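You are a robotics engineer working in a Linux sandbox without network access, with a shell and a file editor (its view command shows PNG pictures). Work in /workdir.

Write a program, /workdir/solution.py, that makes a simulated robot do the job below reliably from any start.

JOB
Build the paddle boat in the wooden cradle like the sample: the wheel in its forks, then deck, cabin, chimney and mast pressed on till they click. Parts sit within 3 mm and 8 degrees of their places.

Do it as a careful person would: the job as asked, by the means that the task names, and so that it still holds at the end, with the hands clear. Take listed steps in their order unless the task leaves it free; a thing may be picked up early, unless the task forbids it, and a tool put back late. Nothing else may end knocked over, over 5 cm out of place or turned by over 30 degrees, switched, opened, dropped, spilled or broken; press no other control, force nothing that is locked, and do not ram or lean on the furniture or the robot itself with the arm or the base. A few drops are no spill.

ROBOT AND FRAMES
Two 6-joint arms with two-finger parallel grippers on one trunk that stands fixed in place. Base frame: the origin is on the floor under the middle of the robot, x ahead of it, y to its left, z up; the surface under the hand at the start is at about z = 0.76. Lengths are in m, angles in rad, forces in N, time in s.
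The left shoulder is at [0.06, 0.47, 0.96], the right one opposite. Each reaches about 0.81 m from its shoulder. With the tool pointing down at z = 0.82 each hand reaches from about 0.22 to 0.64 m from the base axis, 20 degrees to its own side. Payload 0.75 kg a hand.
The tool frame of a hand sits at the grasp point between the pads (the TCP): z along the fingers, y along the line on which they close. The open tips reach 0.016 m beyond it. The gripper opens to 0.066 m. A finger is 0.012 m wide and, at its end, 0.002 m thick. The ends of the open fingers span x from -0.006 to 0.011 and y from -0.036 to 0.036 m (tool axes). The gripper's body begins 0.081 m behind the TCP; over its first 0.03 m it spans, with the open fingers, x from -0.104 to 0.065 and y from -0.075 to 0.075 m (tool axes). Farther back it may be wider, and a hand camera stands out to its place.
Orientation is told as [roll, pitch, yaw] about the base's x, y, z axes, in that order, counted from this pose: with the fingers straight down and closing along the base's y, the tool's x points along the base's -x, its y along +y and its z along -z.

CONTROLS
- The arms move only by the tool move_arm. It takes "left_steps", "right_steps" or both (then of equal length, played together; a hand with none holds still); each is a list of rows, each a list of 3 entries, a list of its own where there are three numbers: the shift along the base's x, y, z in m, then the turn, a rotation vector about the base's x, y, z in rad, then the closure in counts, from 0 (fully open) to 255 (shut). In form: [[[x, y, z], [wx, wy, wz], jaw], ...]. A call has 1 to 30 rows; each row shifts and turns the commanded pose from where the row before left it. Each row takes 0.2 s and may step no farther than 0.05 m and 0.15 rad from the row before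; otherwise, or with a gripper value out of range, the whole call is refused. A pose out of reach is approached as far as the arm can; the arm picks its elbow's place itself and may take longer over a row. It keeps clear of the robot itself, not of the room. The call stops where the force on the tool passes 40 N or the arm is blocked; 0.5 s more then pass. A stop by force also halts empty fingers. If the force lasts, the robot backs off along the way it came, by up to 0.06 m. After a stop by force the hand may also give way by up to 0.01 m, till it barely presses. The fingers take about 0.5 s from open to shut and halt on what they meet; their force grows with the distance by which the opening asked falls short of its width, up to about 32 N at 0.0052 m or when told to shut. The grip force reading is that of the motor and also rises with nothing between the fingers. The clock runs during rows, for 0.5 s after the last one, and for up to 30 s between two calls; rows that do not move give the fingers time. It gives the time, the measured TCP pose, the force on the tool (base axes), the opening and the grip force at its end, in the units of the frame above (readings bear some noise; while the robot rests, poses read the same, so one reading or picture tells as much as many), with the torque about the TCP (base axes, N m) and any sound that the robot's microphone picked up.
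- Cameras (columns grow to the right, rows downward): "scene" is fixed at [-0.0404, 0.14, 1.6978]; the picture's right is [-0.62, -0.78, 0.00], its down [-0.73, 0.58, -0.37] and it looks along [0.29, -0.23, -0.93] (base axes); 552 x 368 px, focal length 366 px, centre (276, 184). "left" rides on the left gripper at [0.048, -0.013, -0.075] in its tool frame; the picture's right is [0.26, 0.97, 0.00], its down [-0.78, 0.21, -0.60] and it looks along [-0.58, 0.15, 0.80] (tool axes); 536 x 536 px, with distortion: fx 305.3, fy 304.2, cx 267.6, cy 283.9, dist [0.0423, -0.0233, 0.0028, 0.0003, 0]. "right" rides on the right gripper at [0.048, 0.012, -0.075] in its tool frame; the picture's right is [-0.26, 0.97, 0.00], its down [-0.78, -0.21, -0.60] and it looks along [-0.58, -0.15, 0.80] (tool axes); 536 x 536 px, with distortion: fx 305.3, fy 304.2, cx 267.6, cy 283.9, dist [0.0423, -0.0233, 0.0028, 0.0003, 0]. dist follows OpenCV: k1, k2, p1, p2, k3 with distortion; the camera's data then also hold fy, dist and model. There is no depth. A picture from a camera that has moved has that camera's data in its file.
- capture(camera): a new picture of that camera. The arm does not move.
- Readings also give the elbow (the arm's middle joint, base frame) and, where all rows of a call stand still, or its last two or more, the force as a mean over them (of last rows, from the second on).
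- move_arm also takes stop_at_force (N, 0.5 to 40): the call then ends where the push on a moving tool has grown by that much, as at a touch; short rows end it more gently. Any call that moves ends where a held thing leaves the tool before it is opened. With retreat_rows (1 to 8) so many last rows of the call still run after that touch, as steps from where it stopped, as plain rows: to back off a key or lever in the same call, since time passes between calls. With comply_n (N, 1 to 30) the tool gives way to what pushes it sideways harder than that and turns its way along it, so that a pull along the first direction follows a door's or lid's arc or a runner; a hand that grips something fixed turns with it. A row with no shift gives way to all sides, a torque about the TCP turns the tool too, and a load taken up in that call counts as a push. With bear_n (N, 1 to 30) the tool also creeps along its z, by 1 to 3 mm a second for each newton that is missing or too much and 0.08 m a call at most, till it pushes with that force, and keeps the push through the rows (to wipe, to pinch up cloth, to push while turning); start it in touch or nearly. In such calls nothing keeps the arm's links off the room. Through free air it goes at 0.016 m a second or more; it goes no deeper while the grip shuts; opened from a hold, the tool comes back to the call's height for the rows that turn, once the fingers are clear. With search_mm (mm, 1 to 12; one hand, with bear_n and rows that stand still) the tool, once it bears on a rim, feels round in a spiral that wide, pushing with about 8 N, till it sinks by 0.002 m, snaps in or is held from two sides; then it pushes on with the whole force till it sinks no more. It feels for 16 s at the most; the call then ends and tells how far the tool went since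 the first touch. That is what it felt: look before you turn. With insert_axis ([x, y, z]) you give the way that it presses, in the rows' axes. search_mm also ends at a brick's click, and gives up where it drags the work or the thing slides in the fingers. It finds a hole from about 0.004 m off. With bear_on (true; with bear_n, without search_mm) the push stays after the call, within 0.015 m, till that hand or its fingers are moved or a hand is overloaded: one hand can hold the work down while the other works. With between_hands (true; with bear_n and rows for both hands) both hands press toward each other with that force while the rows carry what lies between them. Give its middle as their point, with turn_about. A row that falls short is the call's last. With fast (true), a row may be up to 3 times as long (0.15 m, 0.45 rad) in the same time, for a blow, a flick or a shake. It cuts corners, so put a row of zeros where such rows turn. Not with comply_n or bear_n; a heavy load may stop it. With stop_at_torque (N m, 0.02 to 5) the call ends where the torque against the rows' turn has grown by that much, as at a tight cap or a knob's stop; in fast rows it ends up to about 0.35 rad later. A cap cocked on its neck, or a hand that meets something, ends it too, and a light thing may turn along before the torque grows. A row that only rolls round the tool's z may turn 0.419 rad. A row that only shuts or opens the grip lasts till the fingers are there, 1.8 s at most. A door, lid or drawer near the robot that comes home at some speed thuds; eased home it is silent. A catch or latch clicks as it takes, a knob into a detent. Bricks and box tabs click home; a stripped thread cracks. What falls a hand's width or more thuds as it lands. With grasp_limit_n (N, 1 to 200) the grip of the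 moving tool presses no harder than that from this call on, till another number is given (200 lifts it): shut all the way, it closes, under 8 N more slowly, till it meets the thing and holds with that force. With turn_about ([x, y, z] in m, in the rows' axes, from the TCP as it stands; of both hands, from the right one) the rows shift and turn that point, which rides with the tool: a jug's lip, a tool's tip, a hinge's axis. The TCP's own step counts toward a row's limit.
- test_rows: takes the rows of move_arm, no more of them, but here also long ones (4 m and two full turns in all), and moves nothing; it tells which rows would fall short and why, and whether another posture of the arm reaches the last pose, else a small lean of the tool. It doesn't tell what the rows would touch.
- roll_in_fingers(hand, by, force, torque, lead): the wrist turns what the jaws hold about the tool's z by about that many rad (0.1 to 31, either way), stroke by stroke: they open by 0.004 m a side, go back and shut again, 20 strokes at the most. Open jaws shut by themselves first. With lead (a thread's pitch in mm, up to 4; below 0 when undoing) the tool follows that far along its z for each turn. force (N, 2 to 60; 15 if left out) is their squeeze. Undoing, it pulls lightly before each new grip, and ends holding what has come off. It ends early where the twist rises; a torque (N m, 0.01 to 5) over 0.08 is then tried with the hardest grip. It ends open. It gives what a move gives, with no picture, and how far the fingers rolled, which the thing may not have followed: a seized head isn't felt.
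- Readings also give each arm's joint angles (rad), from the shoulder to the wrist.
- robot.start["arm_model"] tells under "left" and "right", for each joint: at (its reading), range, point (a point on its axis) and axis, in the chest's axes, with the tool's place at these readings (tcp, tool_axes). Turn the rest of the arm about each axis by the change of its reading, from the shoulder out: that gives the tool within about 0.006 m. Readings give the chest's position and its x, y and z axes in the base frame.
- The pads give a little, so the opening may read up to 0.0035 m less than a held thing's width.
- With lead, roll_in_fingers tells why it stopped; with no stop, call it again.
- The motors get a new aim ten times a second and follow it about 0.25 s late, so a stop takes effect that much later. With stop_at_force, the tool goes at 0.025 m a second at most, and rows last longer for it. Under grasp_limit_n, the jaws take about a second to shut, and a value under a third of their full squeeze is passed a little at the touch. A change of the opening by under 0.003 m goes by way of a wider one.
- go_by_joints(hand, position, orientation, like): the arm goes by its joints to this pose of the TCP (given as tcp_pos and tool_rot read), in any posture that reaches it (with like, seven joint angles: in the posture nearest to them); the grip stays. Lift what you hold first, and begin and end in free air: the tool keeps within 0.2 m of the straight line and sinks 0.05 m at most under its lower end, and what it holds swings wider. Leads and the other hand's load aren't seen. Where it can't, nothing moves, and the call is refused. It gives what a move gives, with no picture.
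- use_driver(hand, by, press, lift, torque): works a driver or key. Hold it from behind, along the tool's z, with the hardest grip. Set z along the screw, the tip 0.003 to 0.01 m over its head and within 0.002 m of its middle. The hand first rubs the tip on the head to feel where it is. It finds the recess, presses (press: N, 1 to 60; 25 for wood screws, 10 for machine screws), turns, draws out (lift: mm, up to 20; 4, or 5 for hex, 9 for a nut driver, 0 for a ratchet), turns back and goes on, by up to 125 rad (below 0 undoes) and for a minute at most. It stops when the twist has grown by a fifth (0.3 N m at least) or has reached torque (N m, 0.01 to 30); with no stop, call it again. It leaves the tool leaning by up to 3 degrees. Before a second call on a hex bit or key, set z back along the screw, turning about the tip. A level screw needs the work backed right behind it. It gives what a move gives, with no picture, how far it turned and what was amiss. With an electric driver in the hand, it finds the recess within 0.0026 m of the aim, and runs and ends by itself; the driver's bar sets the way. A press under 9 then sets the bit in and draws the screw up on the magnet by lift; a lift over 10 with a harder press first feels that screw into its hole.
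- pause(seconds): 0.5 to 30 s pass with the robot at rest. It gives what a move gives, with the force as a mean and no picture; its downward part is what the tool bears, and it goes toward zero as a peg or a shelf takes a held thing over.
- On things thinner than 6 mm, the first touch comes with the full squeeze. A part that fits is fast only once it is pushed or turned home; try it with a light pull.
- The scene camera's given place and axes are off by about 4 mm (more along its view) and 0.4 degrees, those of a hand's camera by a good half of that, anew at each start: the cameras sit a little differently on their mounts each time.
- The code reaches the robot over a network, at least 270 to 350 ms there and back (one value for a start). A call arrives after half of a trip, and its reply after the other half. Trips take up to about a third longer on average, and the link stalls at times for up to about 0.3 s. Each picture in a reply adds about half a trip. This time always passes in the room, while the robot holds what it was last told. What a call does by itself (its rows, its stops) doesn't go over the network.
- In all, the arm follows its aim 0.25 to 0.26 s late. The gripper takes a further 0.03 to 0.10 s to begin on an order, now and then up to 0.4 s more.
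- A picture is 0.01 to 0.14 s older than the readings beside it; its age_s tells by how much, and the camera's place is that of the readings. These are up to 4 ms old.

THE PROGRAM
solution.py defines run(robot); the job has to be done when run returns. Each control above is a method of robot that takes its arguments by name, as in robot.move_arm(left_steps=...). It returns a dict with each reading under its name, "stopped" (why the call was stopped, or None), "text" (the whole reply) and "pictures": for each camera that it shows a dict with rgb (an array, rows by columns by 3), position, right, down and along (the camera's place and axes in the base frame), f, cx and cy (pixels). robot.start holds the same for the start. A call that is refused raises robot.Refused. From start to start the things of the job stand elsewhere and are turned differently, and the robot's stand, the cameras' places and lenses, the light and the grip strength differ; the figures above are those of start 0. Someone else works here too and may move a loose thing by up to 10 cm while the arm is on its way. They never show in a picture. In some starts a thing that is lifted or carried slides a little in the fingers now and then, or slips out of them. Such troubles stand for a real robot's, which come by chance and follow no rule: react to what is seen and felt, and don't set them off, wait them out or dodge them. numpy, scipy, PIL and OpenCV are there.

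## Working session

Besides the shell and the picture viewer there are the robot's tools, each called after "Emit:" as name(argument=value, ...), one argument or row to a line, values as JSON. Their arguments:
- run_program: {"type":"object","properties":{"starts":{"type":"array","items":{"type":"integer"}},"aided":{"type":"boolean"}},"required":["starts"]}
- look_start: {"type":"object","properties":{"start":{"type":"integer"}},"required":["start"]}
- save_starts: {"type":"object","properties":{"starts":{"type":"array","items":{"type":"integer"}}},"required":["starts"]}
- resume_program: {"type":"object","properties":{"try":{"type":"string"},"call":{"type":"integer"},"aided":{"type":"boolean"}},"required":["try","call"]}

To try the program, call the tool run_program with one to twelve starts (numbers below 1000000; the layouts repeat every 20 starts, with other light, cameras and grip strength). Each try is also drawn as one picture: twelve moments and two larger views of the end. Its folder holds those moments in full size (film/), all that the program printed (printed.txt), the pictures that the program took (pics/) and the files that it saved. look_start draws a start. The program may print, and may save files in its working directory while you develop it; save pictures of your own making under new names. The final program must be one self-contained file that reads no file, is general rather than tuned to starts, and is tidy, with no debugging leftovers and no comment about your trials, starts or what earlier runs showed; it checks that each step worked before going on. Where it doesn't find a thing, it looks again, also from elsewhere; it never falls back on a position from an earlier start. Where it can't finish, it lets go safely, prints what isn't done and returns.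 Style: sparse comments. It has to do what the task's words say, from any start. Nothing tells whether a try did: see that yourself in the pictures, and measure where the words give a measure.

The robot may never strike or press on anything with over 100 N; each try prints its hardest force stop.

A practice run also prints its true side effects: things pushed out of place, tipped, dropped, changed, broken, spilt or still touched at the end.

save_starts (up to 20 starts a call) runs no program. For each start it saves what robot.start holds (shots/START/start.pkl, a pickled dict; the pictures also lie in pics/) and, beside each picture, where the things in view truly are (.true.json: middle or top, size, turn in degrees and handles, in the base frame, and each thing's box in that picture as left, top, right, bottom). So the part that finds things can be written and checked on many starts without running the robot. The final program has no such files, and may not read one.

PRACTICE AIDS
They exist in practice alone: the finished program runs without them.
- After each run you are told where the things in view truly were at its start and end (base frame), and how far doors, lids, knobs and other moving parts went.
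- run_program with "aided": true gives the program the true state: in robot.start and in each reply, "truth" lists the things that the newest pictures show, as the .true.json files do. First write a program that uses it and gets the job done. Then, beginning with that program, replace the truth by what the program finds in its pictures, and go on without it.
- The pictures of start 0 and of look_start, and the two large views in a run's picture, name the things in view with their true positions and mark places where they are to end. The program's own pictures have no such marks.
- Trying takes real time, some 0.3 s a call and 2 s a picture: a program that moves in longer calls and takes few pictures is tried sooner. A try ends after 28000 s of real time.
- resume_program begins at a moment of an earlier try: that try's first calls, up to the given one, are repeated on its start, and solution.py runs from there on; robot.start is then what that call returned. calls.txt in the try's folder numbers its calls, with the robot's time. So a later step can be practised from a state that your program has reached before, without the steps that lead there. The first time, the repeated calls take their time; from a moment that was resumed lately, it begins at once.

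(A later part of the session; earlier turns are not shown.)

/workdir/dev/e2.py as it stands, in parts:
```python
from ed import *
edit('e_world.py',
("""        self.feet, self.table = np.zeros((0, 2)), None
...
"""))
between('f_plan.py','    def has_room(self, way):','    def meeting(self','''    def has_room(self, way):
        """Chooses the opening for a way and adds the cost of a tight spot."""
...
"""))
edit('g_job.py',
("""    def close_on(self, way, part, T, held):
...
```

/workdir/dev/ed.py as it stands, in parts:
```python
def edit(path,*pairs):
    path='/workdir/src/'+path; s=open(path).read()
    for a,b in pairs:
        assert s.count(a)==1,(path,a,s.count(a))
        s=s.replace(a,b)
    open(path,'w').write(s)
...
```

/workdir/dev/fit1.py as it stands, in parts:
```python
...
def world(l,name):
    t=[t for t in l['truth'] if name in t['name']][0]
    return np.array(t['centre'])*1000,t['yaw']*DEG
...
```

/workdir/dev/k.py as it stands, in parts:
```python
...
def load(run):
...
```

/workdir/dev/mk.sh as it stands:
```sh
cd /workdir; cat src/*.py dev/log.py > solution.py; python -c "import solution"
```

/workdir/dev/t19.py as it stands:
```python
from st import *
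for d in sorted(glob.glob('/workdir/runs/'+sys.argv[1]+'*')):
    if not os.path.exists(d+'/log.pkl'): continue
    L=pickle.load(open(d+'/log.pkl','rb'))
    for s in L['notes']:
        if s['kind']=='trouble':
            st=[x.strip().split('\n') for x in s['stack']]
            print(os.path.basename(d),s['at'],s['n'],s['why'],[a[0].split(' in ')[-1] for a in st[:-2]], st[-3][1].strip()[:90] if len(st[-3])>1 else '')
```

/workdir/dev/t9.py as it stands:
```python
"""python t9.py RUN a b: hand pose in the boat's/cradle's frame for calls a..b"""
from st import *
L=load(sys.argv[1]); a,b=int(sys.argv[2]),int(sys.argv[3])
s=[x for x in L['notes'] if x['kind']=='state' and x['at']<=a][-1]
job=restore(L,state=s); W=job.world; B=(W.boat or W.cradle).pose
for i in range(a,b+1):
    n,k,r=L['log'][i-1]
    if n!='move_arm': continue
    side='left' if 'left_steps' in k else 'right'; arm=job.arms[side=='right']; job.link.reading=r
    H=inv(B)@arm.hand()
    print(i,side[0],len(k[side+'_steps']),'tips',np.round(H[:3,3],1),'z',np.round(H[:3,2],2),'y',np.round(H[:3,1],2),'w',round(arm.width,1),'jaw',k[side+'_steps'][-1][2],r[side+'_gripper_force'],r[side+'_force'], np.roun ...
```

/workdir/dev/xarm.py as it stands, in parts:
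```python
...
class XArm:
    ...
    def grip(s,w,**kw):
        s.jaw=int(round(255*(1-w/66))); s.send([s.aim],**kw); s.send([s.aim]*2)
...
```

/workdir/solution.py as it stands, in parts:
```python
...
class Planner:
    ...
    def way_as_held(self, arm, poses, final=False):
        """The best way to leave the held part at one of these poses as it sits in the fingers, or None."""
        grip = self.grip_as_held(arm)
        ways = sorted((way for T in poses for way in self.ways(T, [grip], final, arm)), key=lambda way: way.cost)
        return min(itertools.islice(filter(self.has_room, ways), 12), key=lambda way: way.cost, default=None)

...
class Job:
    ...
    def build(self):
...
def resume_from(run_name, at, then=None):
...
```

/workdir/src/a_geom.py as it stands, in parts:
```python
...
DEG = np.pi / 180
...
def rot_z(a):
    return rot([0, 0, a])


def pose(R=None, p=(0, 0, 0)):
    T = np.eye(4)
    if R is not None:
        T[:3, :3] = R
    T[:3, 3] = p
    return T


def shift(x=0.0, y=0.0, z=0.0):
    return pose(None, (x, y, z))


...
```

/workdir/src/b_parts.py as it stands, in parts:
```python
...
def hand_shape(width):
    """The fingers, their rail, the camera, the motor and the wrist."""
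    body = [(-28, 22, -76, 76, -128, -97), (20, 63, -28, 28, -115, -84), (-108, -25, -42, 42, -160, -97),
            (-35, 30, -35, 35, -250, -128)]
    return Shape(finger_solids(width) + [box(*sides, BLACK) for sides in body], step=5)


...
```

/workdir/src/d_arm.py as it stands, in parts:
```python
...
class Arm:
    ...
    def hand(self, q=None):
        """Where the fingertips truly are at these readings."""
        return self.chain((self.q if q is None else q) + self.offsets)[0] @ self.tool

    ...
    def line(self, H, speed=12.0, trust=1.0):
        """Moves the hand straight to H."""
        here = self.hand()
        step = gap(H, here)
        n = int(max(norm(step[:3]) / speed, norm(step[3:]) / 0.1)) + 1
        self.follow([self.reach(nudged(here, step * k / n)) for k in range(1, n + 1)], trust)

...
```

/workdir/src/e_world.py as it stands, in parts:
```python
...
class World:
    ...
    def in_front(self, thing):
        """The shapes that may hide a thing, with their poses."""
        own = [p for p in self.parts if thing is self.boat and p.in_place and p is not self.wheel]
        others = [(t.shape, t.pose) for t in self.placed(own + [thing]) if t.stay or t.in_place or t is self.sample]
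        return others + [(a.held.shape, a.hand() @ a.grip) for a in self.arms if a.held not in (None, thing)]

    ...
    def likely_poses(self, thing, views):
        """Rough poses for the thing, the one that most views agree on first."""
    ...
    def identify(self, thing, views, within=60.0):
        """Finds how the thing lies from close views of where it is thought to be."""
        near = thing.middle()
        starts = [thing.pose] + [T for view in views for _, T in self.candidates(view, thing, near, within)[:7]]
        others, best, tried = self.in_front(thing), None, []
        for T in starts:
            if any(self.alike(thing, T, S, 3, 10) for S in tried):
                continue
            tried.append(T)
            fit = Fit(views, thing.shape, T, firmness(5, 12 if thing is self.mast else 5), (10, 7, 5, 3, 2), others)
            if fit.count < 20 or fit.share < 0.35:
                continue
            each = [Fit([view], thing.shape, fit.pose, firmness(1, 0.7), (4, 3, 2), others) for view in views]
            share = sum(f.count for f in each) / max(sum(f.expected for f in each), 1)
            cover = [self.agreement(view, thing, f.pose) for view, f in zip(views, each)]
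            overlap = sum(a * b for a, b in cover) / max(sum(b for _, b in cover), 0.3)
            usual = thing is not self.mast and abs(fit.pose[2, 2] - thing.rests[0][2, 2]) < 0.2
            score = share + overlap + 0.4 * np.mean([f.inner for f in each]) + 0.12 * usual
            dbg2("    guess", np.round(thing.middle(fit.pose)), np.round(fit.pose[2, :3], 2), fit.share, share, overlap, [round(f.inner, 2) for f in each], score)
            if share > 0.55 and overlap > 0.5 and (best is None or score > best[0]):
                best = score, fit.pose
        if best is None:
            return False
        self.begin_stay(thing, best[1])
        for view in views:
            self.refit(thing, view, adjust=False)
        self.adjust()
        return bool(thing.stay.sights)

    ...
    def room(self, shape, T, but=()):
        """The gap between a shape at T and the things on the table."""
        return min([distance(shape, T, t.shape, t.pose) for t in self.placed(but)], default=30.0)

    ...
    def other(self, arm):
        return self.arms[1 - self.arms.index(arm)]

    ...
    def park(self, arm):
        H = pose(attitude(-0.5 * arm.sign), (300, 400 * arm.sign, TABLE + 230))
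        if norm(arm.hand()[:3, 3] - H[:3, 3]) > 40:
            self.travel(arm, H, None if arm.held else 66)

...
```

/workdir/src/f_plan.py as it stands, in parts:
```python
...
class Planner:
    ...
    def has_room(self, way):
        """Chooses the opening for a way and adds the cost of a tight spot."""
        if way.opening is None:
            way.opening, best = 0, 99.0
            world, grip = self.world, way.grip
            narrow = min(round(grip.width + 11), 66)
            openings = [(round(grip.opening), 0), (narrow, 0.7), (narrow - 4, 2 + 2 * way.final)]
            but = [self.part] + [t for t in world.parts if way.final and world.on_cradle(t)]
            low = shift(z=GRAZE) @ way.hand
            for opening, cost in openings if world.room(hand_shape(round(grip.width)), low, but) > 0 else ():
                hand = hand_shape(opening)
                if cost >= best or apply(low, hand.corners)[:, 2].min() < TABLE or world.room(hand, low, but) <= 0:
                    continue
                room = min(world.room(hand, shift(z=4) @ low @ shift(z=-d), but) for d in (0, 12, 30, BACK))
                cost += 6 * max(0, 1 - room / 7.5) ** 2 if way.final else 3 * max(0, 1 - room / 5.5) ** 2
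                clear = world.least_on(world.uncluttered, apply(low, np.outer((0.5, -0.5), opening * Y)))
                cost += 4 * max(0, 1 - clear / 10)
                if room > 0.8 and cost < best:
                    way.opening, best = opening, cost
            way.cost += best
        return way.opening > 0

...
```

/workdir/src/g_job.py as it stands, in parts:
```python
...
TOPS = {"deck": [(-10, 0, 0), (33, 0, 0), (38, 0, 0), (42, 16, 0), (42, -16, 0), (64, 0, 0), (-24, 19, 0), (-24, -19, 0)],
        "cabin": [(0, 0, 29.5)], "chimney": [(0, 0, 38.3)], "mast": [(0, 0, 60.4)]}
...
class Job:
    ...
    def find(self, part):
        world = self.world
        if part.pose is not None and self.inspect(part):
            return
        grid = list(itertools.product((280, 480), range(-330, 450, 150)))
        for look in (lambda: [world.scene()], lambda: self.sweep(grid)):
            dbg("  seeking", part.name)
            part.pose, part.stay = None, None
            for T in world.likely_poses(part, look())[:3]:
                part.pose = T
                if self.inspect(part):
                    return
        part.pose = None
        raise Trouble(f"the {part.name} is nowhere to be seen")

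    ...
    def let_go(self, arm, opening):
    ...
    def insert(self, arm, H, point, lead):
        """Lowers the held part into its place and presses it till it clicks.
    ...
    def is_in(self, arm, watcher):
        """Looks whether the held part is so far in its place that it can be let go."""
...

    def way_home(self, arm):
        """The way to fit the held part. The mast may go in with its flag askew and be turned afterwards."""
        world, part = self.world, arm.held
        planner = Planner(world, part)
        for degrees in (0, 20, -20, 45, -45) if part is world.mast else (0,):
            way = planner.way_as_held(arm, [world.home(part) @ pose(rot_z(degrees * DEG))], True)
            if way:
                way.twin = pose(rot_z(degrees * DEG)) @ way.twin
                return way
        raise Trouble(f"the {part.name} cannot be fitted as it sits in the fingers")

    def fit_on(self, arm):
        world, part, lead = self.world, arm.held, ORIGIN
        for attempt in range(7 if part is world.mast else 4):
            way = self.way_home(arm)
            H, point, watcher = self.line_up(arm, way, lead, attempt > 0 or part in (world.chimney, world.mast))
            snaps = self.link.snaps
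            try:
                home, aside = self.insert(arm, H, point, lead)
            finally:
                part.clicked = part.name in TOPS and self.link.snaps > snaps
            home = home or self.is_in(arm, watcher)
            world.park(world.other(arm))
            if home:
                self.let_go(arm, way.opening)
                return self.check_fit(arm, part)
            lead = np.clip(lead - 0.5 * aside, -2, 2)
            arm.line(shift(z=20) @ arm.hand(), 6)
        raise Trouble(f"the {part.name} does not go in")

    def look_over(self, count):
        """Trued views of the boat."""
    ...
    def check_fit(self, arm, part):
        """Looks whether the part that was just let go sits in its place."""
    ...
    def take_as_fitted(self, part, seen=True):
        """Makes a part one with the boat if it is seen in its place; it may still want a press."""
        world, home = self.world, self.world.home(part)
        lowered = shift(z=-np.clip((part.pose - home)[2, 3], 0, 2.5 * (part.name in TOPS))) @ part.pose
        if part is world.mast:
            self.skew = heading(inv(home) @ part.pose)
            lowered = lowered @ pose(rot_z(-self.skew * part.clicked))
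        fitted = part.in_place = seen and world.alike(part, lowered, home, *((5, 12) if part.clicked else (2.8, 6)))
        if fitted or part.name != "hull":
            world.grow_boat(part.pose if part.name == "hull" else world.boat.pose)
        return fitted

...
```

```bash
cd /workdir && grep -n -B22 -A22 "does not sit in its place" runs/038_start126/dbg.txt | cut -c1-150; cd dev; python t19.py '038' | cut -c1-200
```

```text
6-[71/28]   seeking hull
7-[77/31] hull left left True 1.6
8-[85/33]   at grip 0 [ 0.3 -0.1  0.2 -0.3  0.5  0.6]
9-[92/36]   look 6.16
10-[94/37]   look 0.88
11-[95/37]   down [-0.2 -0.2 -0.2] [-5.1, 6.6, 4.0] 4
12-[100/39]   hull sits [ 0.9 -0.3  0.2 -0.8  0.2 -0.1] 0.94 snaps 0 pops 0
13-[104/41] wheel left left True 0.3
14-[112/43]   at grip 0 [-0.   0.8 -0.6  0.3 -0.2 -0. ]
15-[117/45]   look 7.81
16-[119/46]   look 1.34
17-[120/46]   down [-0.8  0.3 -1.2] [-5.3, 5.9, 3.4] 4
18-[125/48]   wheel sits [ -0.    0.1   0.6  -0.4  -0.3 -80.9] 0.84 snaps 0 pops 0
19-[130/50] deck right right True 0.6
20-[137/52]   at grip 0 [-0.1  1.  -0.6 -0.1  0.4  0.3]
21-[144/55]   look 5.98
22-[149/56]   look 0.96
23-[150/56]   down [0.7 1.4 4.8] [-6.8, -9.8, 7.7] 4
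24-[151/56]   down [1.2 2.  4.8] [7.8, 10.7, 6.3] 8
25-[152/56]   down [1.2 2.  4.8] [3.8, 5.4, 7.1] 12
26-[153/57]   seen [ 1.1  2.   4.8  3.4 -0.1  0. ]
27-[158/59]   deck sits [-3.2  0.5  5.6 -0.4  3.4  0.1] 0.83 snaps 0 pops 0
28:[158/59] !! the deck does not sit in its place
29-[162/61]   review wheel 0.42 187
30-[166/63] deck right right True 0.8
31-[174/65]   at grip 1 [ 0.6  0.5 -0.4  0.1  0.1  0. ]
32-[181/68]   look 7.6
33-[185/69]   look 1.24
34-[186/69]   heard snap
35-[186/69]   down [ 0.7 -0.2  0.7] [-11.3, -15.1, 4.1] 4
36-[191/71]   seat [-1.1  0.3  0.2 -0.7  0.1 -0.2] 0.83 642
37-[191/71]   deck sits [-0.   0.   0.  -0.1  0.  -0. ] 0.88 snaps 1 pops 0
38-[195/73] cabin right right True 1.6
39-[202/75]   at grip 0 [ 0.9  0.1  0.9 -0.1 -0.1 -0.1]
40-[207/77]   look 9.33
41-[213/78]   look 0.5
42-[214/78]   down [ 0.6 -1.5  0.8] [-6.2, -8.1, 3.3] 4
43-[215/78]   down [ 0.7 -1.5  0.7] [-0.1, -0.2, -0.3] 8
44-[216/78]   heard snap
45-[216/78]   down [-0.1 -2.1 -0.4] [4.5, 7.7, 4.4] 12
46-[221/80]   seat [ 0.7  0.1  0.3 -0.2  0.  -0.4] 0.92 824
47-[221/80]   cabin sits [-0.2  0.2 -0.2  0.4  0.7 -0.3] 0.94 snaps 2 pops 0
48-[225/82] chimney right right True 0.7
49-[236/84]   at grip 0 [ 0.9  0.3  1.3 -0.   0.  -0.1]
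50-[243/87]   watched [ 1.2 -1.   0.   1.6  1.3 -0.2] 0.84
038_start122 103 41 ('the deck cannot be fitted as it sits in the fingers',) ['_logged_step', 'step', 'carry_out', 'fit_on'] way = self.way_home(arm)
038_start123 98 34 ('the arm was stopped: stopped in row 8 (left hand): the held thing left the tool; the commanded pose is now the measured one',) ['look_past', 'travel', 'follow', '_logged_send'] ou
038_start123 378 116 ('the boat is not where it was',) ['step', 'carry_out', 'fit_on', 'line_up'] H = self.goal(arm, self.sight(arm, watcher, not (look or long)), way)
038_start123 385 116 ('the arm was stopped: stopped in row 4 (left hand): the held thing left the tool; the commanded pose is now the measured one',) ['lay_down', 'lower', 'follow', '_logged_send'] ou
038_start123 398 121 ('the boat does not sit in the cradle',) ['run', 'build', 'recover', 'review'] self.check_seat(views)
038_start123 489 160 ('the mast is nowhere to be seen',) ['run', 'build', '_logged_step', 'step'] self.find(loose[0])
038_start123 530 179 ('the mast is nowhere to be seen',) ['run', 'build', '_logged_step', 'step'] self.find(loose[0])
038_start123 544 185 ('the mast is not where it was',) ['step', 'carry_out', 'pick', 'grasp'] H = self.confirm(arm, part) @ held
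038_start123 600 211 ('the mast is nowhere to be seen',) ['run', 'build', '_logged_step', 'step'] self.find(loose[0])
038_start124 167 54 ('the deck cannot be fitted as it sits in the fingers',) ['_logged_step', 'step', 'carry_out', 'fit_on'] way = self.way_home(arm)
038_start124 194 61 ('the deck cannot be fitted as it sits in the fingers',) ['_logged_step', 'step', 'carry_out', 'fit_on'] way = self.way_home(arm)
038_start126 67 26 ('the hull is not where it was',) ['step', 'carry_out', 'pick', 'grasp'] H = self.confirm(arm, part) @ held
038_start126 158 59 ('the deck does not sit in its place',) ['_logged_step', 'step', 'carry_out', 'fit_on'] return self.check_fit(arm, part)
038_start127 143 45 ('the deck cannot be fitted as it sits in the fingers',) ['_logged_step', 'step', 'carry_out', 'fit_on'] way = self.way_home(arm)
038_start131 142 48 ('the deck cannot be fitted as it sits in the fingers',) ['_logged_step', 'step', 'carry_out', 'fit_on'] way = self.way_home(arm)
038_start131 174 55 ('the deck cannot be fitted as it sits in the fingers',) ['_logged_step', 'step', 'carry_out', 'fit_on'] way = self.way_home(arm)
038_start131 201 62 ('the deck cannot be fitted as it sits in the fingers',) ['_logged_step', 'step', 'carry_out', 'fit_on'] way = self.way_home(arm)
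```

```bash
cd /workdir/dev && cat ed.py && cat > e3.py <<'EOF'
from ed import *
edit('f_plan.py',("""            for opening, cost in openings if world.room(hand_shape(round(grip.width)), low, but) > 0 else ():
""","""            can_shut = way.final or world.room(hand_shape(round(grip.width) + 2), low, but) > 0
            for opening, cost in openings if can_shut else ():
"""))
edit('g_job.py',("""            try:
                home, aside = self.insert(arm, H, point, lead)
            finally:
                part.clicked = part.name in TOPS and self.link.snaps > snaps
            home = home or self.is_in(arm, watcher)
            world.park(world.other(arm))
            if home:
                self.let_go(arm, way.opening)
                return self.check_fit(arm, part)
            lead = np.clip(lead - 0.5 * aside, -2, 2)
            arm.line(shift(z=20) @ arm.hand(), 6)
""","""            try:
                home, aside = self.insert(arm, H, point, lead)
                home = home or self.is_in(arm, watcher)
                world.park(world.other(arm))
                # While the hand bears on it, a part may still find its way and click.
                home = home or self.link.snaps > snaps or not self.withdraw(arm)
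            finally:
                part.clicked = part.name in TOPS and self.link.snaps > snaps
            if home:
                self.let_go(arm, way.opening)
                return self.check_fit(arm, part)
            lead = np.clip(lead - 0.5 * aside, -2, 2)
"""),
("""    def way_home(self, arm):
""","""    def withdraw(self, arm):
        \"\"\"Lifts the held part off its place. If it clicks at the last moment, it is set down again.\"\"\"
        H, snaps = arm.hand(), self.link.snaps
        arm.line(shift(z=20) @ H, 6)
        if self.link.snaps > snaps:
            arm.line(shift(z=-4) @ H, 4)
        return self.link.snaps == snaps

    def way_home(self, arm):
"""),
("""            for T in world.likely_poses(part, look())[:3]:
""","""            for T in world.likely_poses(part, look())[:3] + [world.home(part)]:
"""),
("""            lowered = lowered @ pose(rot_z(-self.skew * part.clicked))
""","""            lowered = lowered @ pose(rot_z(-self.skew))
"""))
edit('e_world.py',("""        others, best, tried = self.in_front(thing), None, []
""","""        if thing is self.mast and thing.pose[2, 2] > 0.9:
            starts += [thing.pose @ pose(rot_z(a * DEG)) for a in range(30, 360, 30)]
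        others, best, tried = self.in_front(thing), None, []
"""))
EOF
python e3.py; cat log.py
```

```text
def edit(path,*pairs):
    path='/workdir/src/'+path; s=open(path).read()
    for a,b in pairs:
        assert s.count(a)==1,(path,a,s.count(a))
        s=s.replace(a,b)
    open(path,'w').write(s)
def between(path,a,b,new):
    path='/workdir/src/'+path; s=open(path).read(); i=s.index(a); j=s.index(b,i) if b else len(s)
    open(path,'w').write(s[:i]+new+s[j:])


# ---- dev logging
import pickle as _pickle, time as _time, traceback as _tb
np.set_printoptions(precision=2, suppress=True, linewidth=200)
LOG = []
import io as _io
_DBG = _io.StringIO()
NOTES = []
def note(kind, **k):
    NOTES.append(dict(kind=kind, at=len(LOG), **k))
def dbg(*a):
    a = [x for x in a if x is not None]
    if a: print(f'[{len(LOG)}/{sum(l[0] == "capture" for l in LOG)}]', *[round(float(x), 2) if isinstance(x, (float, np.floating)) else x for x in a], file=_DBG, flush=True)
def mmdeg(g): return np.round(g / [1, 1, 1, DEG, DEG, DEG], 1)
def dbg2(*a): pass
class Recorder:
    def __init__(self, robot):
        self._r, self.start, self.Refused = robot, robot.start, robot.Refused
    def __getattr__(self, name):
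        def f(**k):
            try:
                r = getattr(self._r, name)(**k)
            except self.Refused as e:
                LOG.append((name, k, str(e))); raise
            LOG.append((name, k, {**r, 'pictures': {c: {a: b for a, b in p.items() if a != 'rgb'} for c, p in (r.get('pictures') or {}).items()}}))
            return r
        return f
_send = Arm.send
def _logged_send(self, aims, **o):
    q0, a0 = self.q, self.aim
    out = _send(self, aims, **o)
    note('send', side=self.side, q0=q0, aim0=a0, aims=aims, q=self.q, held=self.held and self.held.name, options=o)
    return out
Arm.send = _logged_send
_run = run
def run(robot):
    t = _time.time()
    try:
        rec = Recorder(robot); _run(rec)
    except BaseException:
        _tb.print_exc(file=__import__('sys').stdout)
    finally:
        if type(robot).__name__ != 'Replay':
            _pickle.dump(dict(start=rec.start, first=robot.start, log=LOG, notes=NOTES), open('log.pkl', 'wb'))
        open('dbg.txt', 'w').write(_DBG.getvalue())
        print('calls', len(LOG), 'pictures', sum(l[0] == 'capture' for l in LOG), 'real', round(_time.time() - t), 'cpu', round(_time.process_time()))
_JOB = []
_ji = Job.__init__
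def _job_init(self, robot):
    _ji(self, robot); _JOB.append(self)
Job.__init__ = _job_init
def _npic(): return sum(l[0] == 'capture' for l in LOG)
def _snapshot():
    W = _JOB[-1].world
    return dict(things={t.name: (t.pose, t.stay is not None, t.in_place) for t in W.things}, boat=W.boat and W.boat.pose,
                boat_parts=W.boat and W.boat.colours, table=W.table, uncluttered=W.uncluttered, feet=W.feet, snaps=W.link.snaps, pops=W.link.pops, pressed=_JOB[-1].pressed, skew=_JOB[-1].skew, adrift=W.adrift, clicked={t.name: t.clicked for t in W.things}, surveyed=_JOB[-1].surveyed,
                stays=[(st.pose, st.anchor, st.firm, [(a.side, q, se, w) for a, q, se, w in st.sights], next(('boat' if t is W.boat else t.name for t in W.things + [W.boat] if t and t.stay is st), None)) for st in W.stays],
                arms={a.side: dict(offsets=a.offsets, tool=a.tool, mount=a.mount, grip=a.grip, taken=a.taken, held=a.held and a.held.name, aim=a.aim, jaw=a.jaw) for a in W.arms})
_pic = Link.picture
def _logged_picture(self, camera):
    note('state', n=_npic(), **_snapshot())
    p = _pic(self, camera); p['n'] = _npic() - 1
    return p
Link.picture = _logged_picture
_vi = View.__init__
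def _view_init(self, p):
    _vi(self, p); self.n = p.get('n', -1)
View.__init__ = _view_init
_fi = Fit.__init__
def _name(shape):
    W = _JOB[-1].world
    return 'boat' if W.boat and W.boat.shape is shape else next((t.name for t in W.things if t.shape is shape), None)
def _fit_init(self, views, shape, T, firm, reaches=(8, 5, 3, 2), others=()):
    _fi(self, views, shape, T, firm, reaches, others)
    note('fit', caller=__import__('sys')._getframe(1).f_code.co_name, name=_name(shape), views=[(v.n, v.pose) for v in views], start=T, firm=firm,
         reaches=reaches, others=[(_name(s), S) for s, S in others], pose=self.pose, share=self.share, count=self.count, inner=self.inner,
         boat_parts=_JOB[-1].world.boat and _JOB[-1].world.boat.colours)
Fit.__init__ = _fit_init
_tr = Trouble.__init__
def _trouble_init(self, *a):
    _tr(self, *a)
    dbg('!!', *a)
    if _JOB: note('trouble', why=a, n=_npic(), stack=_tb.format_stack(limit=6), **_snapshot())
Trouble.__init__ = _trouble_init
_step = Job.step
def _logged_step(self):
    note('step', n=_npic(), **_snapshot())
    return _step(self)
Job.step = _logged_step
def revive(job, s):
    W = job.world; W.table = s['table']; W.uncluttered = s.get('uncluttered', np.full(s['table'].shape, 30.)); W.feet = s['feet']; W.link.snaps = s.get('snaps', s.get('latched')); W.link.pops = s.get('pops', 0); job.pressed = s.get('pressed'); job.skew = s.get('skew', 0.0); job.surveyed = s['surveyed']
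    for t in W.things: t.pose, _, t.in_place = s['things'][t.name]; t.clicked = s.get('clicked', {}).get(t.name, t.in_place)
    if s['boat'] is not None: W.grow_boat(s['boat']); W.boat.in_place = not s.get('adrift')
    W.stays = []
    for P, A, firm, sights, name in s['stays']:
        st = Stay(A, firm); st.pose = P; st.sights = [(W.arms[a == 'right'], q, se, w) for a, q, se, w in sights]; W.stays.append(st)
        for t in W.things + [W.boat]:
            if t and ('boat' if t is W.boat else t.name) == name: t.stay = st
    for a in W.arms:
        for k, v in s['arms'][a.side].items(): setattr(a, k, v)
        a.held = next((p for p in W.parts if p.name == a.held), None)
def resume_from(run_name, at, then=None):
    def _run2(robot):
        L = _pickle.load(open('/workdir/runs/' + run_name + '/log.pkl', 'rb'))
        now, robot.start = robot.start, L['start']
        job = Job(robot); job.link.reading = now
        revive(job, next(x for x in L['notes'] if x['kind'] in ('step', 'state') and x['at'] == at))
        (then or Job.build)(job)
    globals()['_run'] = _run2
```

```bash
cd /workdir && tail -25 runs/038_start133/dbg.txt | cut -c1-150; python - <<'EOF'
import pickle
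L=pickle.load(open('/workdir/runs/038_start133/log.pkl','rb'))
print([x['at'] for x in L['notes'] if x['kind']=='step'])
EOF
sed -n 1,6p runs/038_start133/calls.txt | cut -c1-150
```

```text
[242/83]   chimney sits [-0.  -0.   0.4 -0.   0.3 -0.1] 0.92 snaps 3 pops 0
[247/85] mast right left True 7.1
[257/87]   at grip 1 [-0.2  0.8  1.  -0.4  0.1  0.5]
[264/90]   other hand sees [ 2.1 -2.8 -1.4 -0.2  0.6 -1.5] 0.91 105
[264/90]   depth 0.8 [-0.8  3.   3.9]
[266/91]   other hand sees [-0.  -0.   0.   0.3 -0.3 -0. ] 0.95 115
[266/91]   depth 0.73 [-0.   0.1  0.2]
[267/91]   taker at [-0.5 -0.5  0.3 -0.1  0.1 -0.1]
[277/94]   watched [ 0.5  0.  -0.9  0.2 -0.9 -0.1] 0.91
[277/94]   look 11.41
[284/96]   watched [ 0.  -0.1  0.2  0.2 -0.3  0.5] 0.83
[284/96]   look 2.02
[288/98]   watched [-0.1  0.1  0.1 -0.1  0.3  0. ] 0.83
[288/98]   look 1.49
[289/98]   down [0.1 0.  0.7] [-6.1, 8.4, 1.8] 4
[290/98]   down [0.1 0.  0.5] [0.2, -0.9, 0.8] 8
[291/98]   heard snap
[291/98]   down [-0.1  0.5 -0.6] [7.1, -11.9, 4.8] 12
[298/100]   seat [-0.8 -0.8  0.3 -0.3 -0.2 -0.3] 0.92 825
[298/100]   mast sits [-0.1 -0.   0.2 -0.   0.1  0.3] 0.96 snaps 4 pops 0
[302/102]   seat [-1.1 -0.6  0.3 -0.2  0.  -0.1] 0.86 1110
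[302/102]   review deck 0.91 381
[302/102]   review cabin 0.97 355
[302/102]   review chimney 0.78 217
[302/102]   review mast 0.96 276
[0, 62, 96, 161, 197, 242, 298]
1 3.6 s move_arm
2 6.9 s move_arm
3 7.2 s capture
4 11.2 s move_arm
5 11.6 s capture
6 14.6 s move_arm
```

```bash
cd /workdir && sh dev/mk.sh && cat >> solution.py <<'EOF'

def _askew(job):
    def way_home(arm):
        world, part = job.world, arm.held
        planner = Planner(world, part)
        for degrees in (25, -25, 0):
            way = planner.way_as_held(arm, [world.home(part) @ pose(rot_z(degrees * DEG))], True)
            if way:
                way.twin = pose(rot_z(degrees * DEG)) @ way.twin
                return way
    job.way_home = way_home
    job.build()
resume_from('038_start133', 242, _askew)
EOF
```

```text
(no output)
```

Emit:
resume_program(
  try="038_start133",
  call=242,
)

```text
start 133: the program ran to its end; ended at 1241 s after 284 calls; force stops 0; side effects: none; picture: runs/039_start133/film.png
truly, at the start (base frame, m): red hull middle [0.338, 0.244, 0.774], turned -85.0 degrees; green paddle wheel middle [0.43, 0.16, 0.779], turned -90.0 degrees; yellow deck middle [0.305, -0.195, 0.766], turned -83.0 degrees; blue cabin middle [0.475, -0.062, 0.778], turned 124.0 degrees; orange chimney middle [0.287, -0.022, 0.782], turned -126.0 degrees; purple mast middle [0.413, -0.182, 0.764], turned -33.0 degrees; glued sample boat middle [0.502, 0.076, 0.817], turned -90.0 degrees; marker pen middle [0.555, 0.1, 0.769], turned -78.0 degrees; kitchen scale tare button middle [0.519, -0.255, 0.779], slid to -0.0 (shut 0.0, open 0.002)
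truly, at the end (base frame, m): red hull middle [0.376, 0.015, 0.784], turned -90.0 degrees; green paddle wheel middle [0.376, 0.079, 0.791], turned -90.0 degrees; yellow deck middle [0.376, 0.015, 0.798], turned -90.0 degrees; blue cabin middle [0.375, 0.005, 0.818], turned 90.0 degrees; orange chimney middle [0.376, 0.041, 0.822], turned -143.0 degrees; purple mast middle [0.374, -0.023, 0.831], turned 98.0 degrees; kitchen scale tare button middle [0.519, -0.255, 0.779], slid to -0.0 (shut 0.0, open 0.002); kitchen scale middle [0.605, -0.2, 0.769], turned -90.0 degrees; glued sample boat middle [0.502, 0.076, 0.817], turned -90.0 degrees
truly, parts that move: kitchen scale tare button slides from 0 (shut) to 2 (open) mm: -0 at the start, -0 to -0 on the way, -0 at the end; sealer timer turns from -120 (shut) to 120 (open) degrees: -51.4 at the start, -51.4 to -51.4 on the way, -51.4 at the end; top stock drawer slides from 0 (shut) to 475 (open) mm: 0 at the start, 0 to 0 on the way, 0 at the end; tool cupboard door turns from 0 (shut) to 108 (open) degrees: 0 at the start, 0 to 0 on the way, 0 at the end; sealer arm turns from -20 (shut) to 0 (open) degrees: -20 at the start, -20 to -20 on the way, -20 at the end
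the mast is not where it was
the mast is not where it was
the mast is not where it was
the mast is not where it was
the mast is not where it was
the mast is not where it was
the mast is not where it was
Not fitted: mast
calls 284 pictures 98 real 533 cpu 130
```

```bash
cd /workdir && cut -c1-170 runs/039_start133/dbg.txt; cd dev; python t19.py '039' | cut -c1-200; cat st.py
```

```text
[5/2] mast right left True 7.1
[14/4]   at grip 2 [ 1.7  0.   1.5  0.2 -0.5 -0.3]
[17/5]   slid [-0.1 -0.8  0.4 -5.8  3.5  0.9] 0.92
[21/7]   other hand sees [ 3.5 -3.2 -0.5 -2.5  3.   1.5] 0.97 120
[21/7]   depth 0.84 [-0.8  2.6  3.4]
[23/8]   other hand sees [ 0.8 -0.3  0.   0.3 -0.9  0.6] 0.95 112
[23/8]   depth 0.78 [-0.   0.1  0.1]
[24/8]   taker at [ 0.4 -0.1 -0.2 -0.1 -0.   0. ]
[33/11]   watched [ 0.1  0.   0.6 -0.2 -0.2 -0.4] 0.88
[33/11]   look 15.29
[39/13]   watched [-0.2  0.1 -0.1 -0.1 -0.3 -0. ] 0.89
[39/13]   look 0.94
[40/13]   down [ 0.5 -0.8  1.6] [0.9, -1.4, 5.2] 4
[41/13]   heard snap
[41/13]   down [-0.1  0.3  0.8] [0.9, -0.3, 0.0] 8
[47/15]   seat [-0.7 -0.5  0.3 -0.5 -0.1 -0.6] 0.84 853
[47/15]   mast sits [-0.  -0.  -0.   0.3 -0.1 26. ] 0.96 snaps 4 pops 0
[56/17]   at grip 1 [-0.  -0.1 -0.9 -0.3  0.2 -0.1]
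[63/19]   seat [-0.8 -0.1  0.4 -0.3  0.2 -0.9] 0.72 840
[63/19]   mast sits [-0.1 -0.6  0.6  0.4 -0.3 26.1] 0.82 snaps 4 pops 0
[71/21]   at grip 0 [ 1.   1.5 -0.5 -0.6  0.1  0.2]
[78/23]   seat [-0.9 -0.   0.4 -0.3  0.2 -0.3] 0.75 835
[78/23]   mast sits [-0.1 -0.5  0.7  0.5 -0.3 25.9] 0.85 snaps 4 pops 0
[89/25]   at grip 3 [ 0.4 -0.  -1.1 -0.5 -0.2 -0.2]
[96/27]   seat [-1.1  0.3  0.5 -0.3  0.1 -0.2] 0.74 862
[96/27]   mast sits [-0.1 -0.5  0.5  0.3 -0.1 26.3] 0.85 snaps 4 pops 0
[104/29]   at grip 0 [ 0.6 -0.3  0.3 -0.4  0.4 -0. ]
[111/31]   seat [-1.2  0.6  0.2 -0.3  0.   0.1] 0.74 856
[111/31]   mast sits [-0.1 -0.5  0.6  0.4 -0.1 26.2] 0.83 snaps 4 pops 0
[119/33]   at grip 0 [-0.2  2.9  0.7  0.1  0.3  0.1]
[126/35]   seat [-0.6 -0.3  0.4 -0.3  0.1 -0.4] 0.78 868
[126/35]   mast sits [-0.   0.1 -0.1  0.2  0.  27.2] 0.8 snaps 4 pops 0
[134/37]   at grip 0 [ 0.7  0.  -0.1 -0.4  0.1  0. ]
[141/39]   seat [-0.7 -0.   0.5 -0.3  0.  -0.7] 0.75 867
[141/39]   mast sits [-0.1 -0.6  0.6  0.4 -0.1 26.4] 0.83 snaps 4 pops 0
[143/40] !! the mast is not where it was
[148/42]   seat [-0.4  0.1  0.4 -0.3  0.3 -0.8] 0.82 884
[148/42]   review deck 0.84 326
[148/42]   review cabin 0.87 267
[148/42]   review chimney 0.86 273
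[161/46]   at grip 1 [-0.3  0.6 -0.8 -0.3  0.3 -0.2]
[168/48]   seat [-0.7 -0.   0.5 -0.3  0.1 -0.7] 0.72 827
[168/48]   mast sits [-0.2 -0.5  0.6  0.5 -0.2 26.3] 0.83 snaps 4 pops 0
[174/50]   at grip 0 [ 0.1  0.9  0.8 -0.4  0.4 -0.1]
[181/52]   seat [-1.   0.5  0.4 -0.1 -0.1 -0.2] 0.78 911
[181/52]   mast sits [-0.1 -0.4  0.2  0.   0.1  7.8] 0.82 snaps 4 pops 0
[183/53] !! the mast is not where it was
[188/55]   seat [-0.8  0.6  0.5 -0.4  0.1 -0.3] 0.88 947
[188/55]   review deck 0.88 325
[188/55]   review cabin 0.88 267
[188/55]   review chimney 0.88 272
[195/58] !! the mast is not where it was
[200/60]   seat [-1.1  1.2  0.8 -0.1  0.3 -0.1] 0.69 734
[200/60]   review deck 0.68 323
[200/60]   review cabin 0.85 265
[200/60]   review chimney 0.86 270
[215/67]   seeking mast
[227/73] !! the mast is not where it was
[232/75]   seat [-1.2  0.7  0.7 -0.1  0.4 -0.6] 0.6 617
[232/75]   review deck 0.63 305
[232/75]   review cabin 0.75 266
[232/75]   review chimney 0.86 272
[239/78] !! the mast is not where it was
[244/80]   seat [-1.2  1.2  1.1 -0.1  0.4 -0.1] 0.68 724
[244/80]   review deck 0.67 318
[244/80]   review cabin 0.8 265
[244/80]   review chimney 0.82 271
[251/83] !! the mast is not where it was
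[256/85]   seat [-1.1  0.9  0.8 -0.2  0.4 -0.4] 0.63 665
[256/85]   review deck 0.65 324
[256/85]   review cabin 0.79 266
[256/85]   review chimney 0.83 270
[271/92]   seeking mast
[283/98] !! the mast is not where it was
039_start133 143 40 ('the mast is not where it was',) ['_logged_step', 'step', 'turn_mast', 'grasp'] H = self.confirm(arm, part) @ held
039_start133 183 53 ('the mast is not where it was',) ['_logged_step', 'step', 'turn_mast', 'grasp'] H = self.confirm(arm, part) @ held
039_start133 195 58 ('the mast is not where it was',) ['_logged_step', 'step', 'turn_mast', 'grasp'] H = self.confirm(arm, part) @ held
039_start133 227 73 ('the mast is not where it was',) ['_logged_step', 'step', 'turn_mast', 'grasp'] H = self.confirm(arm, part) @ held
039_start133 239 78 ('the mast is not where it was',) ['_logged_step', 'step', 'turn_mast', 'grasp'] H = self.confirm(arm, part) @ held
039_start133 251 83 ('the mast is not where it was',) ['_logged_step', 'step', 'turn_mast', 'grasp'] H = self.confirm(arm, part) @ held
039_start133 283 98 ('the mast is not where it was',) ['_logged_step', 'step', 'turn_mast', 'grasp'] H = self.confirm(arm, part) @ held
"""python st.py RUN "range(a,b)" size cols [full]: draws the fits that the run itself made"""
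from k import *
def restore(L,n=None,state=None):
    s=state or next(x for x in L['notes'] if x['kind']=='state' and x['n']==n)
    job=Job(Still(L)); W=job.world; W.table=s['table']; W.uncluttered=s.get('uncluttered',None if W.table is None else np.full(W.table.shape,30.))
    job.link.reading=next((r for name,_,r in L['log'][:s['at']][::-1] if name!='capture' and not isinstance(r,str)),L['start'])
    for t in W.things:
        t.pose,stay,t.in_place=s['things'][t.name]
        if stay: t.stay=Stay(t.pose,firmness(.5,.3)); W.stays.append(t.stay)
    if s['boat'] is not None: W.grow_boat(s['boat']); W.boat.in_place=not s.get('adrift')
    for a in W.arms:
        for k_,v in s['arms'][a.side].items(): setattr(a,k_,v)
        a.held=next((p for p in W.parts if p.name==a.held),None)
    return job
def view_of(L,n,job=None):
    job=job or restore(L,n); i,c,p,r=shots(L)[n]
    if c=='scene': v=View(p)
    else:
        old=job.link.reading; job.link.reading=r; v=job.arms[c=='right'].view(p); job.link.reading=old
    v.n=n; return v
PARTS=make_parts(); _B={}
SH={p.name:p.shape for p in PARTS}; SH.update(cradle=cradle_shape(),rack=rack_shape(),sample=sample_shape(PARTS))
def shape_of(name,f):
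    if name!='boat': return SH.get(name)
    key=tuple(f['boat_parts'])
    if key not in _B: _B[key]=joined([(p.shape,p.home) for p in PARTS if p.colours[0] in key])
    return _B[key]
def others_of(f): return [(shape_of(n,f),S) for n,S in f['others'] if n]
def fits(L,**k): return [f for f in L['notes'] if f['kind']=='fit' and f['name'] and all(f[a]==b for a,b in k.items())]
def show(L,pics,size=300,cols=5,full=False,only=None):
    ims=[]
    for n in pics:
        if n>=len(shots(L)): break
        last={}; v=view_of(L,n)
        for f in fits(L):
            for m,P in f['views']:
                if m==n and (only is None or f['name'] in only):
                    o=last.get(f['name'])
                    if not o or f['caller']!=o[0]['caller'] or f['share']>=o[0]['share']: last[f['name']]=(f,P)
        lines=[]
        for f,P in last.values():
            v.pose=P; lines.append(Fit.outline(v,shape_of(f['name'],f),f['pose'],others_of(f)).match(2.5))
        ims.append(draw_lines(v,lines,size,text=f'{n} '+' '.join(f"{k_[:3]} {f['share']:.2f}/{f['count']}" for k_,(f,_) in last.items()),box=(0,0,v.width,v.height) if full or not last else None))
    save(ims,cols)
if __name__=='__main__':
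    a=sys.argv; show(load(a[1]),eval('list('+a[2]+')'),int(a[3]),int(a[4]),'full' in a,[x for x in a[5:] if x!='full'] or None)
```

View /workdir/runs/039_start133/film.png

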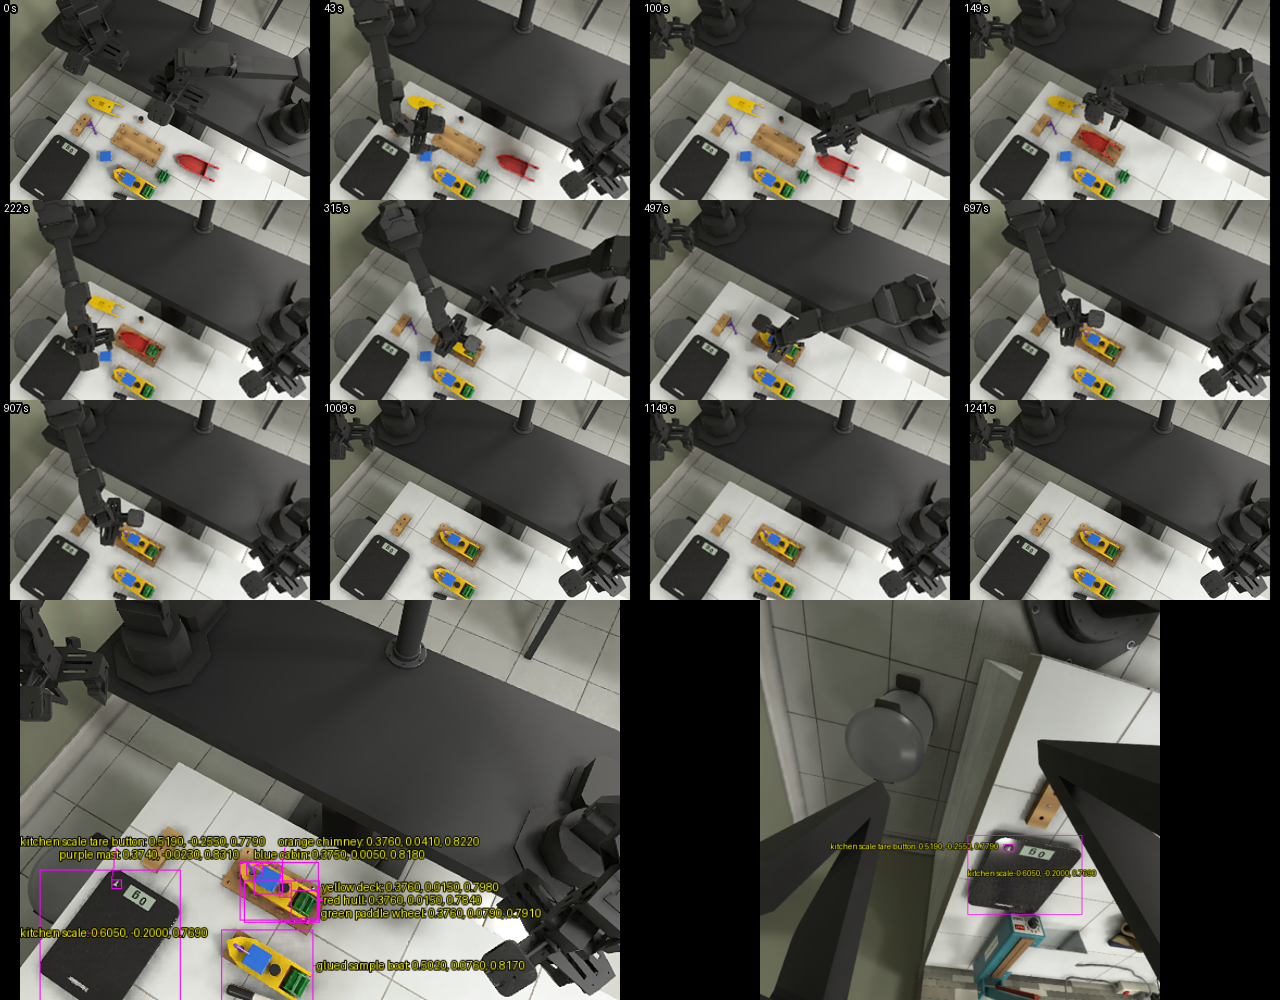

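```bash
cd /workdir/dev && python t9.py 039_start133 54 62 | cut -c1-170; echo; python t9.py 039_start133 172 179 | cut -c1-170; python st.py 039_start133 "[15,16,17,49,50,51,52,57]" 320 4
```

```text
54 r 6 tips [45.2  1.  86.7] z [-0.14 -0.05 -0.99] y [ 0.46 -0.89 -0.02] w 26.0 jaw 155 0.1 [0.4, -0.6, -0.4] 
55 r 6 tips [45.9  0.1 76.8] z [-0.13 -0.06 -0.99] y [ 0.46 -0.89 -0.  ] w 26.0 jaw 155 0.0 [-4.0, -6.2, 2.4] 
56 r 6 tips [46.6 -0.7 77.2] z [-0.13 -0.07 -0.99] y [ 0.46 -0.89 -0.  ] w 26.0 jaw 155 0.0 [-7.3, -11.4, 0.5] 
57 r 5 tips [46.6 -0.9 77.1] z [-0.13 -0.07 -0.99] y [ 0.46 -0.89  0.  ] w 5.3 jaw 255 33.1 [-7.2, -8.4, 1.6] 
58 r 6 tips [46.5 -2.9 76.8] z [-0.15  0.01 -0.99] y [ 0.02 -1.   -0.01] w 6.2 jaw 255 33.2 [10.7, 12.9, 2.0] 
59 r 5 tips [46.4 -3.  77. ] z [-0.15  0.01 -0.99] y [ 0.   -1.   -0.01] w 26.5 jaw 155 0.1 [-0.7, -0.2, 0.4] 
60 r 7 tips [ 55.3  -2.5 127.8] z [-0.15  0.01 -0.99] y [-0.02 -1.   -0.  ] w 26.5 jaw 155 0.1 [-0.3, 0.8, -6.8] 
62 r 18 tips [ 36.7 -34.8 127.7] z [ 0.04  0.51 -0.86] y [-1.    0.07 -0.  ] w 65.9 jaw 0 0.1 [7.0, 15.8, -0.9] 

173 r 3 tips [47.3  0.4 89.9] z [-0.15 -0.06 -0.99] y [ 0.44 -0.9  -0.01] w 25.6 jaw 155 0.1 [-9.4, -11.9, 0.2] 
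174 r 6 tips [47.5 -0.1 82.5] z [-0.15 -0.07 -0.99] y [ 0.44 -0.9   0.  ] w 25.6 jaw 155 0.0 [-8.6, -10.0, 0.4] 
175 r 5 tips [47.6  0.1 82.2] z [-0.15 -0.08 -0.99] y [ 0.45 -0.9   0.01] w 5.2 jaw 255 33.5 [-11.5, -13.1, 0.9] 
176 r 6 tips [47.3 -0.4 82.2] z [-0.17 -0.   -0.99] y [ 0.01 -1.    0.  ] w 5.1 jaw 255 32.8 [8.2, 10.6, -2.1] 
177 r 5 tips [47.   0.2 82.5] z [-0.17 -0.   -0.98] y [ 0. -1.  0.] w 26.0 jaw 155 0.0 [5.3, 7.0, 0.6] 
178 r 7 tips [ 55.4   2.3 134.2] z [-0.17 -0.   -0.98] y [ 0. -1.  0.] w 26.0 jaw 155 0.0 [-0.6, 0.6, -7.4] 
```

View /workdir/pics/z.png

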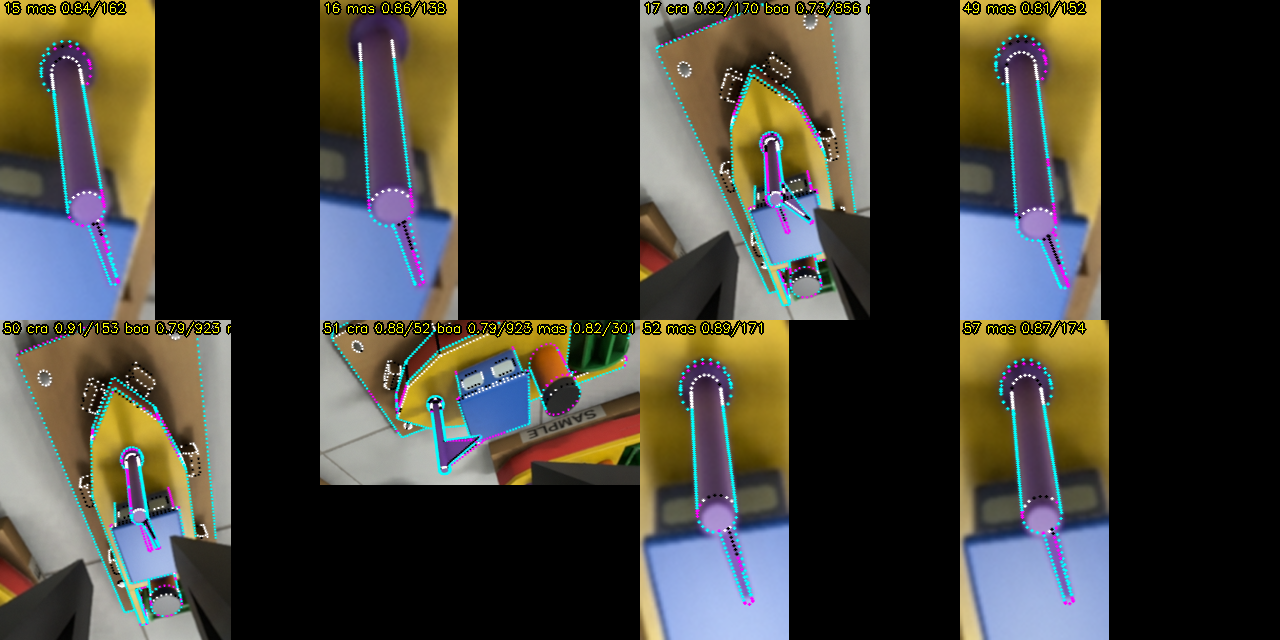

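```bash
cd /workdir && grep -h "mast sits" runs/03[2348]_*/dbg.txt runs/0[23]*/printed.txt 2>/dev/null | sed 's/.*mast sits//' | awk -F']' '{print $1}' | tr -d '[' | awk '{printf "%s ", $6} END {print ""}'; grep -h "mast" runs/03[2348]_*/dbg.txt | grep -c "True"; grep -h -A60 "mast .* True" runs/03[2348]_*/dbg.txt | grep -E "slid|watched" | awk -F'[][]' '{print $4}' | awk '{a=$4*$4+$5*$5+$6*$6; if (a>25) print}'
```

```text
0.1 -0. -1.1 1.9 -0.2 0.2 2.9 -0.6 0.7 1.6 -0.5 0.2 1. 1. 0.1 0. 0.4 0.3 -1. 0.8 -0.6 1.8 -0.4 1.5 0.2 1. 0.5 0.2 0.8 0.3 1.2 1.9 0.4 
39
 0.4 -0.1 -1.8 -4.3  5.8  1. 
 0.1 -0.  -5.1 -6.8 -0.5 -0.1
-0.7  0.2 -0.9 44.3  0.1  0.4
-8.3  0.1 -0.6 -0.9 -4.9  4.3
 -0.1   0.2  -0.3 -28.2  -0.1  -0. 
 0.1  0.  -0.3 -6.8  1.2  0.5
 1.2 -0.5  1.7  8.3  3.5 -0.2
-11.    0.1  -1.2  -0.6 -12.7  -1.9
 0.4 -0.4  3.   1.4  1.   4.8
 3.2  0.1 -5.5 -0.6  5.2 -1.1
 -1.   -0.2  -1.5 -17.3   2.3   0.5
 0.5  0.7 -4.  -5.5 17.1  4.4
-2.4 -0.5 -1.4 10.2  1.6  0.4
 0.8  0.8  1.9 -3.2  5.3 -0.9
 -0.4  -0.3  -1.3 -30.8  -1.6   3. 
-1.1 -0.3  0.4 19.9 -1.7 35.1
 -1.1   0.1  -0.3  30.2   1.5 -11.9
 -0.9  -0.2   0.8 -16.7   1.8   7.8
 0.  -0.3 -0.  21.8 -0.1 -0. 
-1.   0.3 -0.8 45.3  0.4  0.1
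-0.5 -0.3  1.1 -5.5  7.6  1.9
 0.7 -0.6  0.9 24.1  3.1  0.1
 0.3  0.3 -3.2  7.  -2.7 -0.1
 0.3 -0.4  0.7 -5.5 -2.7 -0. 
-0.2 -0.2 -4.9 10.1  1.4  0.2
-0.2  0.  -0.  42.  -0.6 -1.1
 0.5 -0.1 -0.5 20.3 -0.4 -0.6
 0.2  1.   1.8 -4.9  5.6 -0.9
 0.1 -0.3 -0.1  7.5  1.1  0.2
-0.9 -0.3 -0.5  8.9  1.2 -0.1
 0.4 -0.1 -1.4 15.4 -0.9 -0.2
-0.2  0.7 -3.8 10.9 -7.6 -0.3
```

```bash
cd /workdir && head -3 runs/039_start133/calls.txt; tail -2 runs/039_start133/calls.txt; python - <<'EOF'
import pickle
L=pickle.load(open('/workdir/runs/039_start133/log.pkl','rb'))
print([x['at'] for x in L['notes'] if x['kind']=='step'])
EOF
```

```text
1 3.6 s move_arm
2 6.9 s move_arm
3 7.1 s capture
525 1236.4 s capture
526 1240.9 s move_arm
[0, 47, 63, 78, 96, 111, 126, 141, 148, 153, 168, 181, 188, 193, 211, 225, 232, 237, 244, 249, 267, 281]
```

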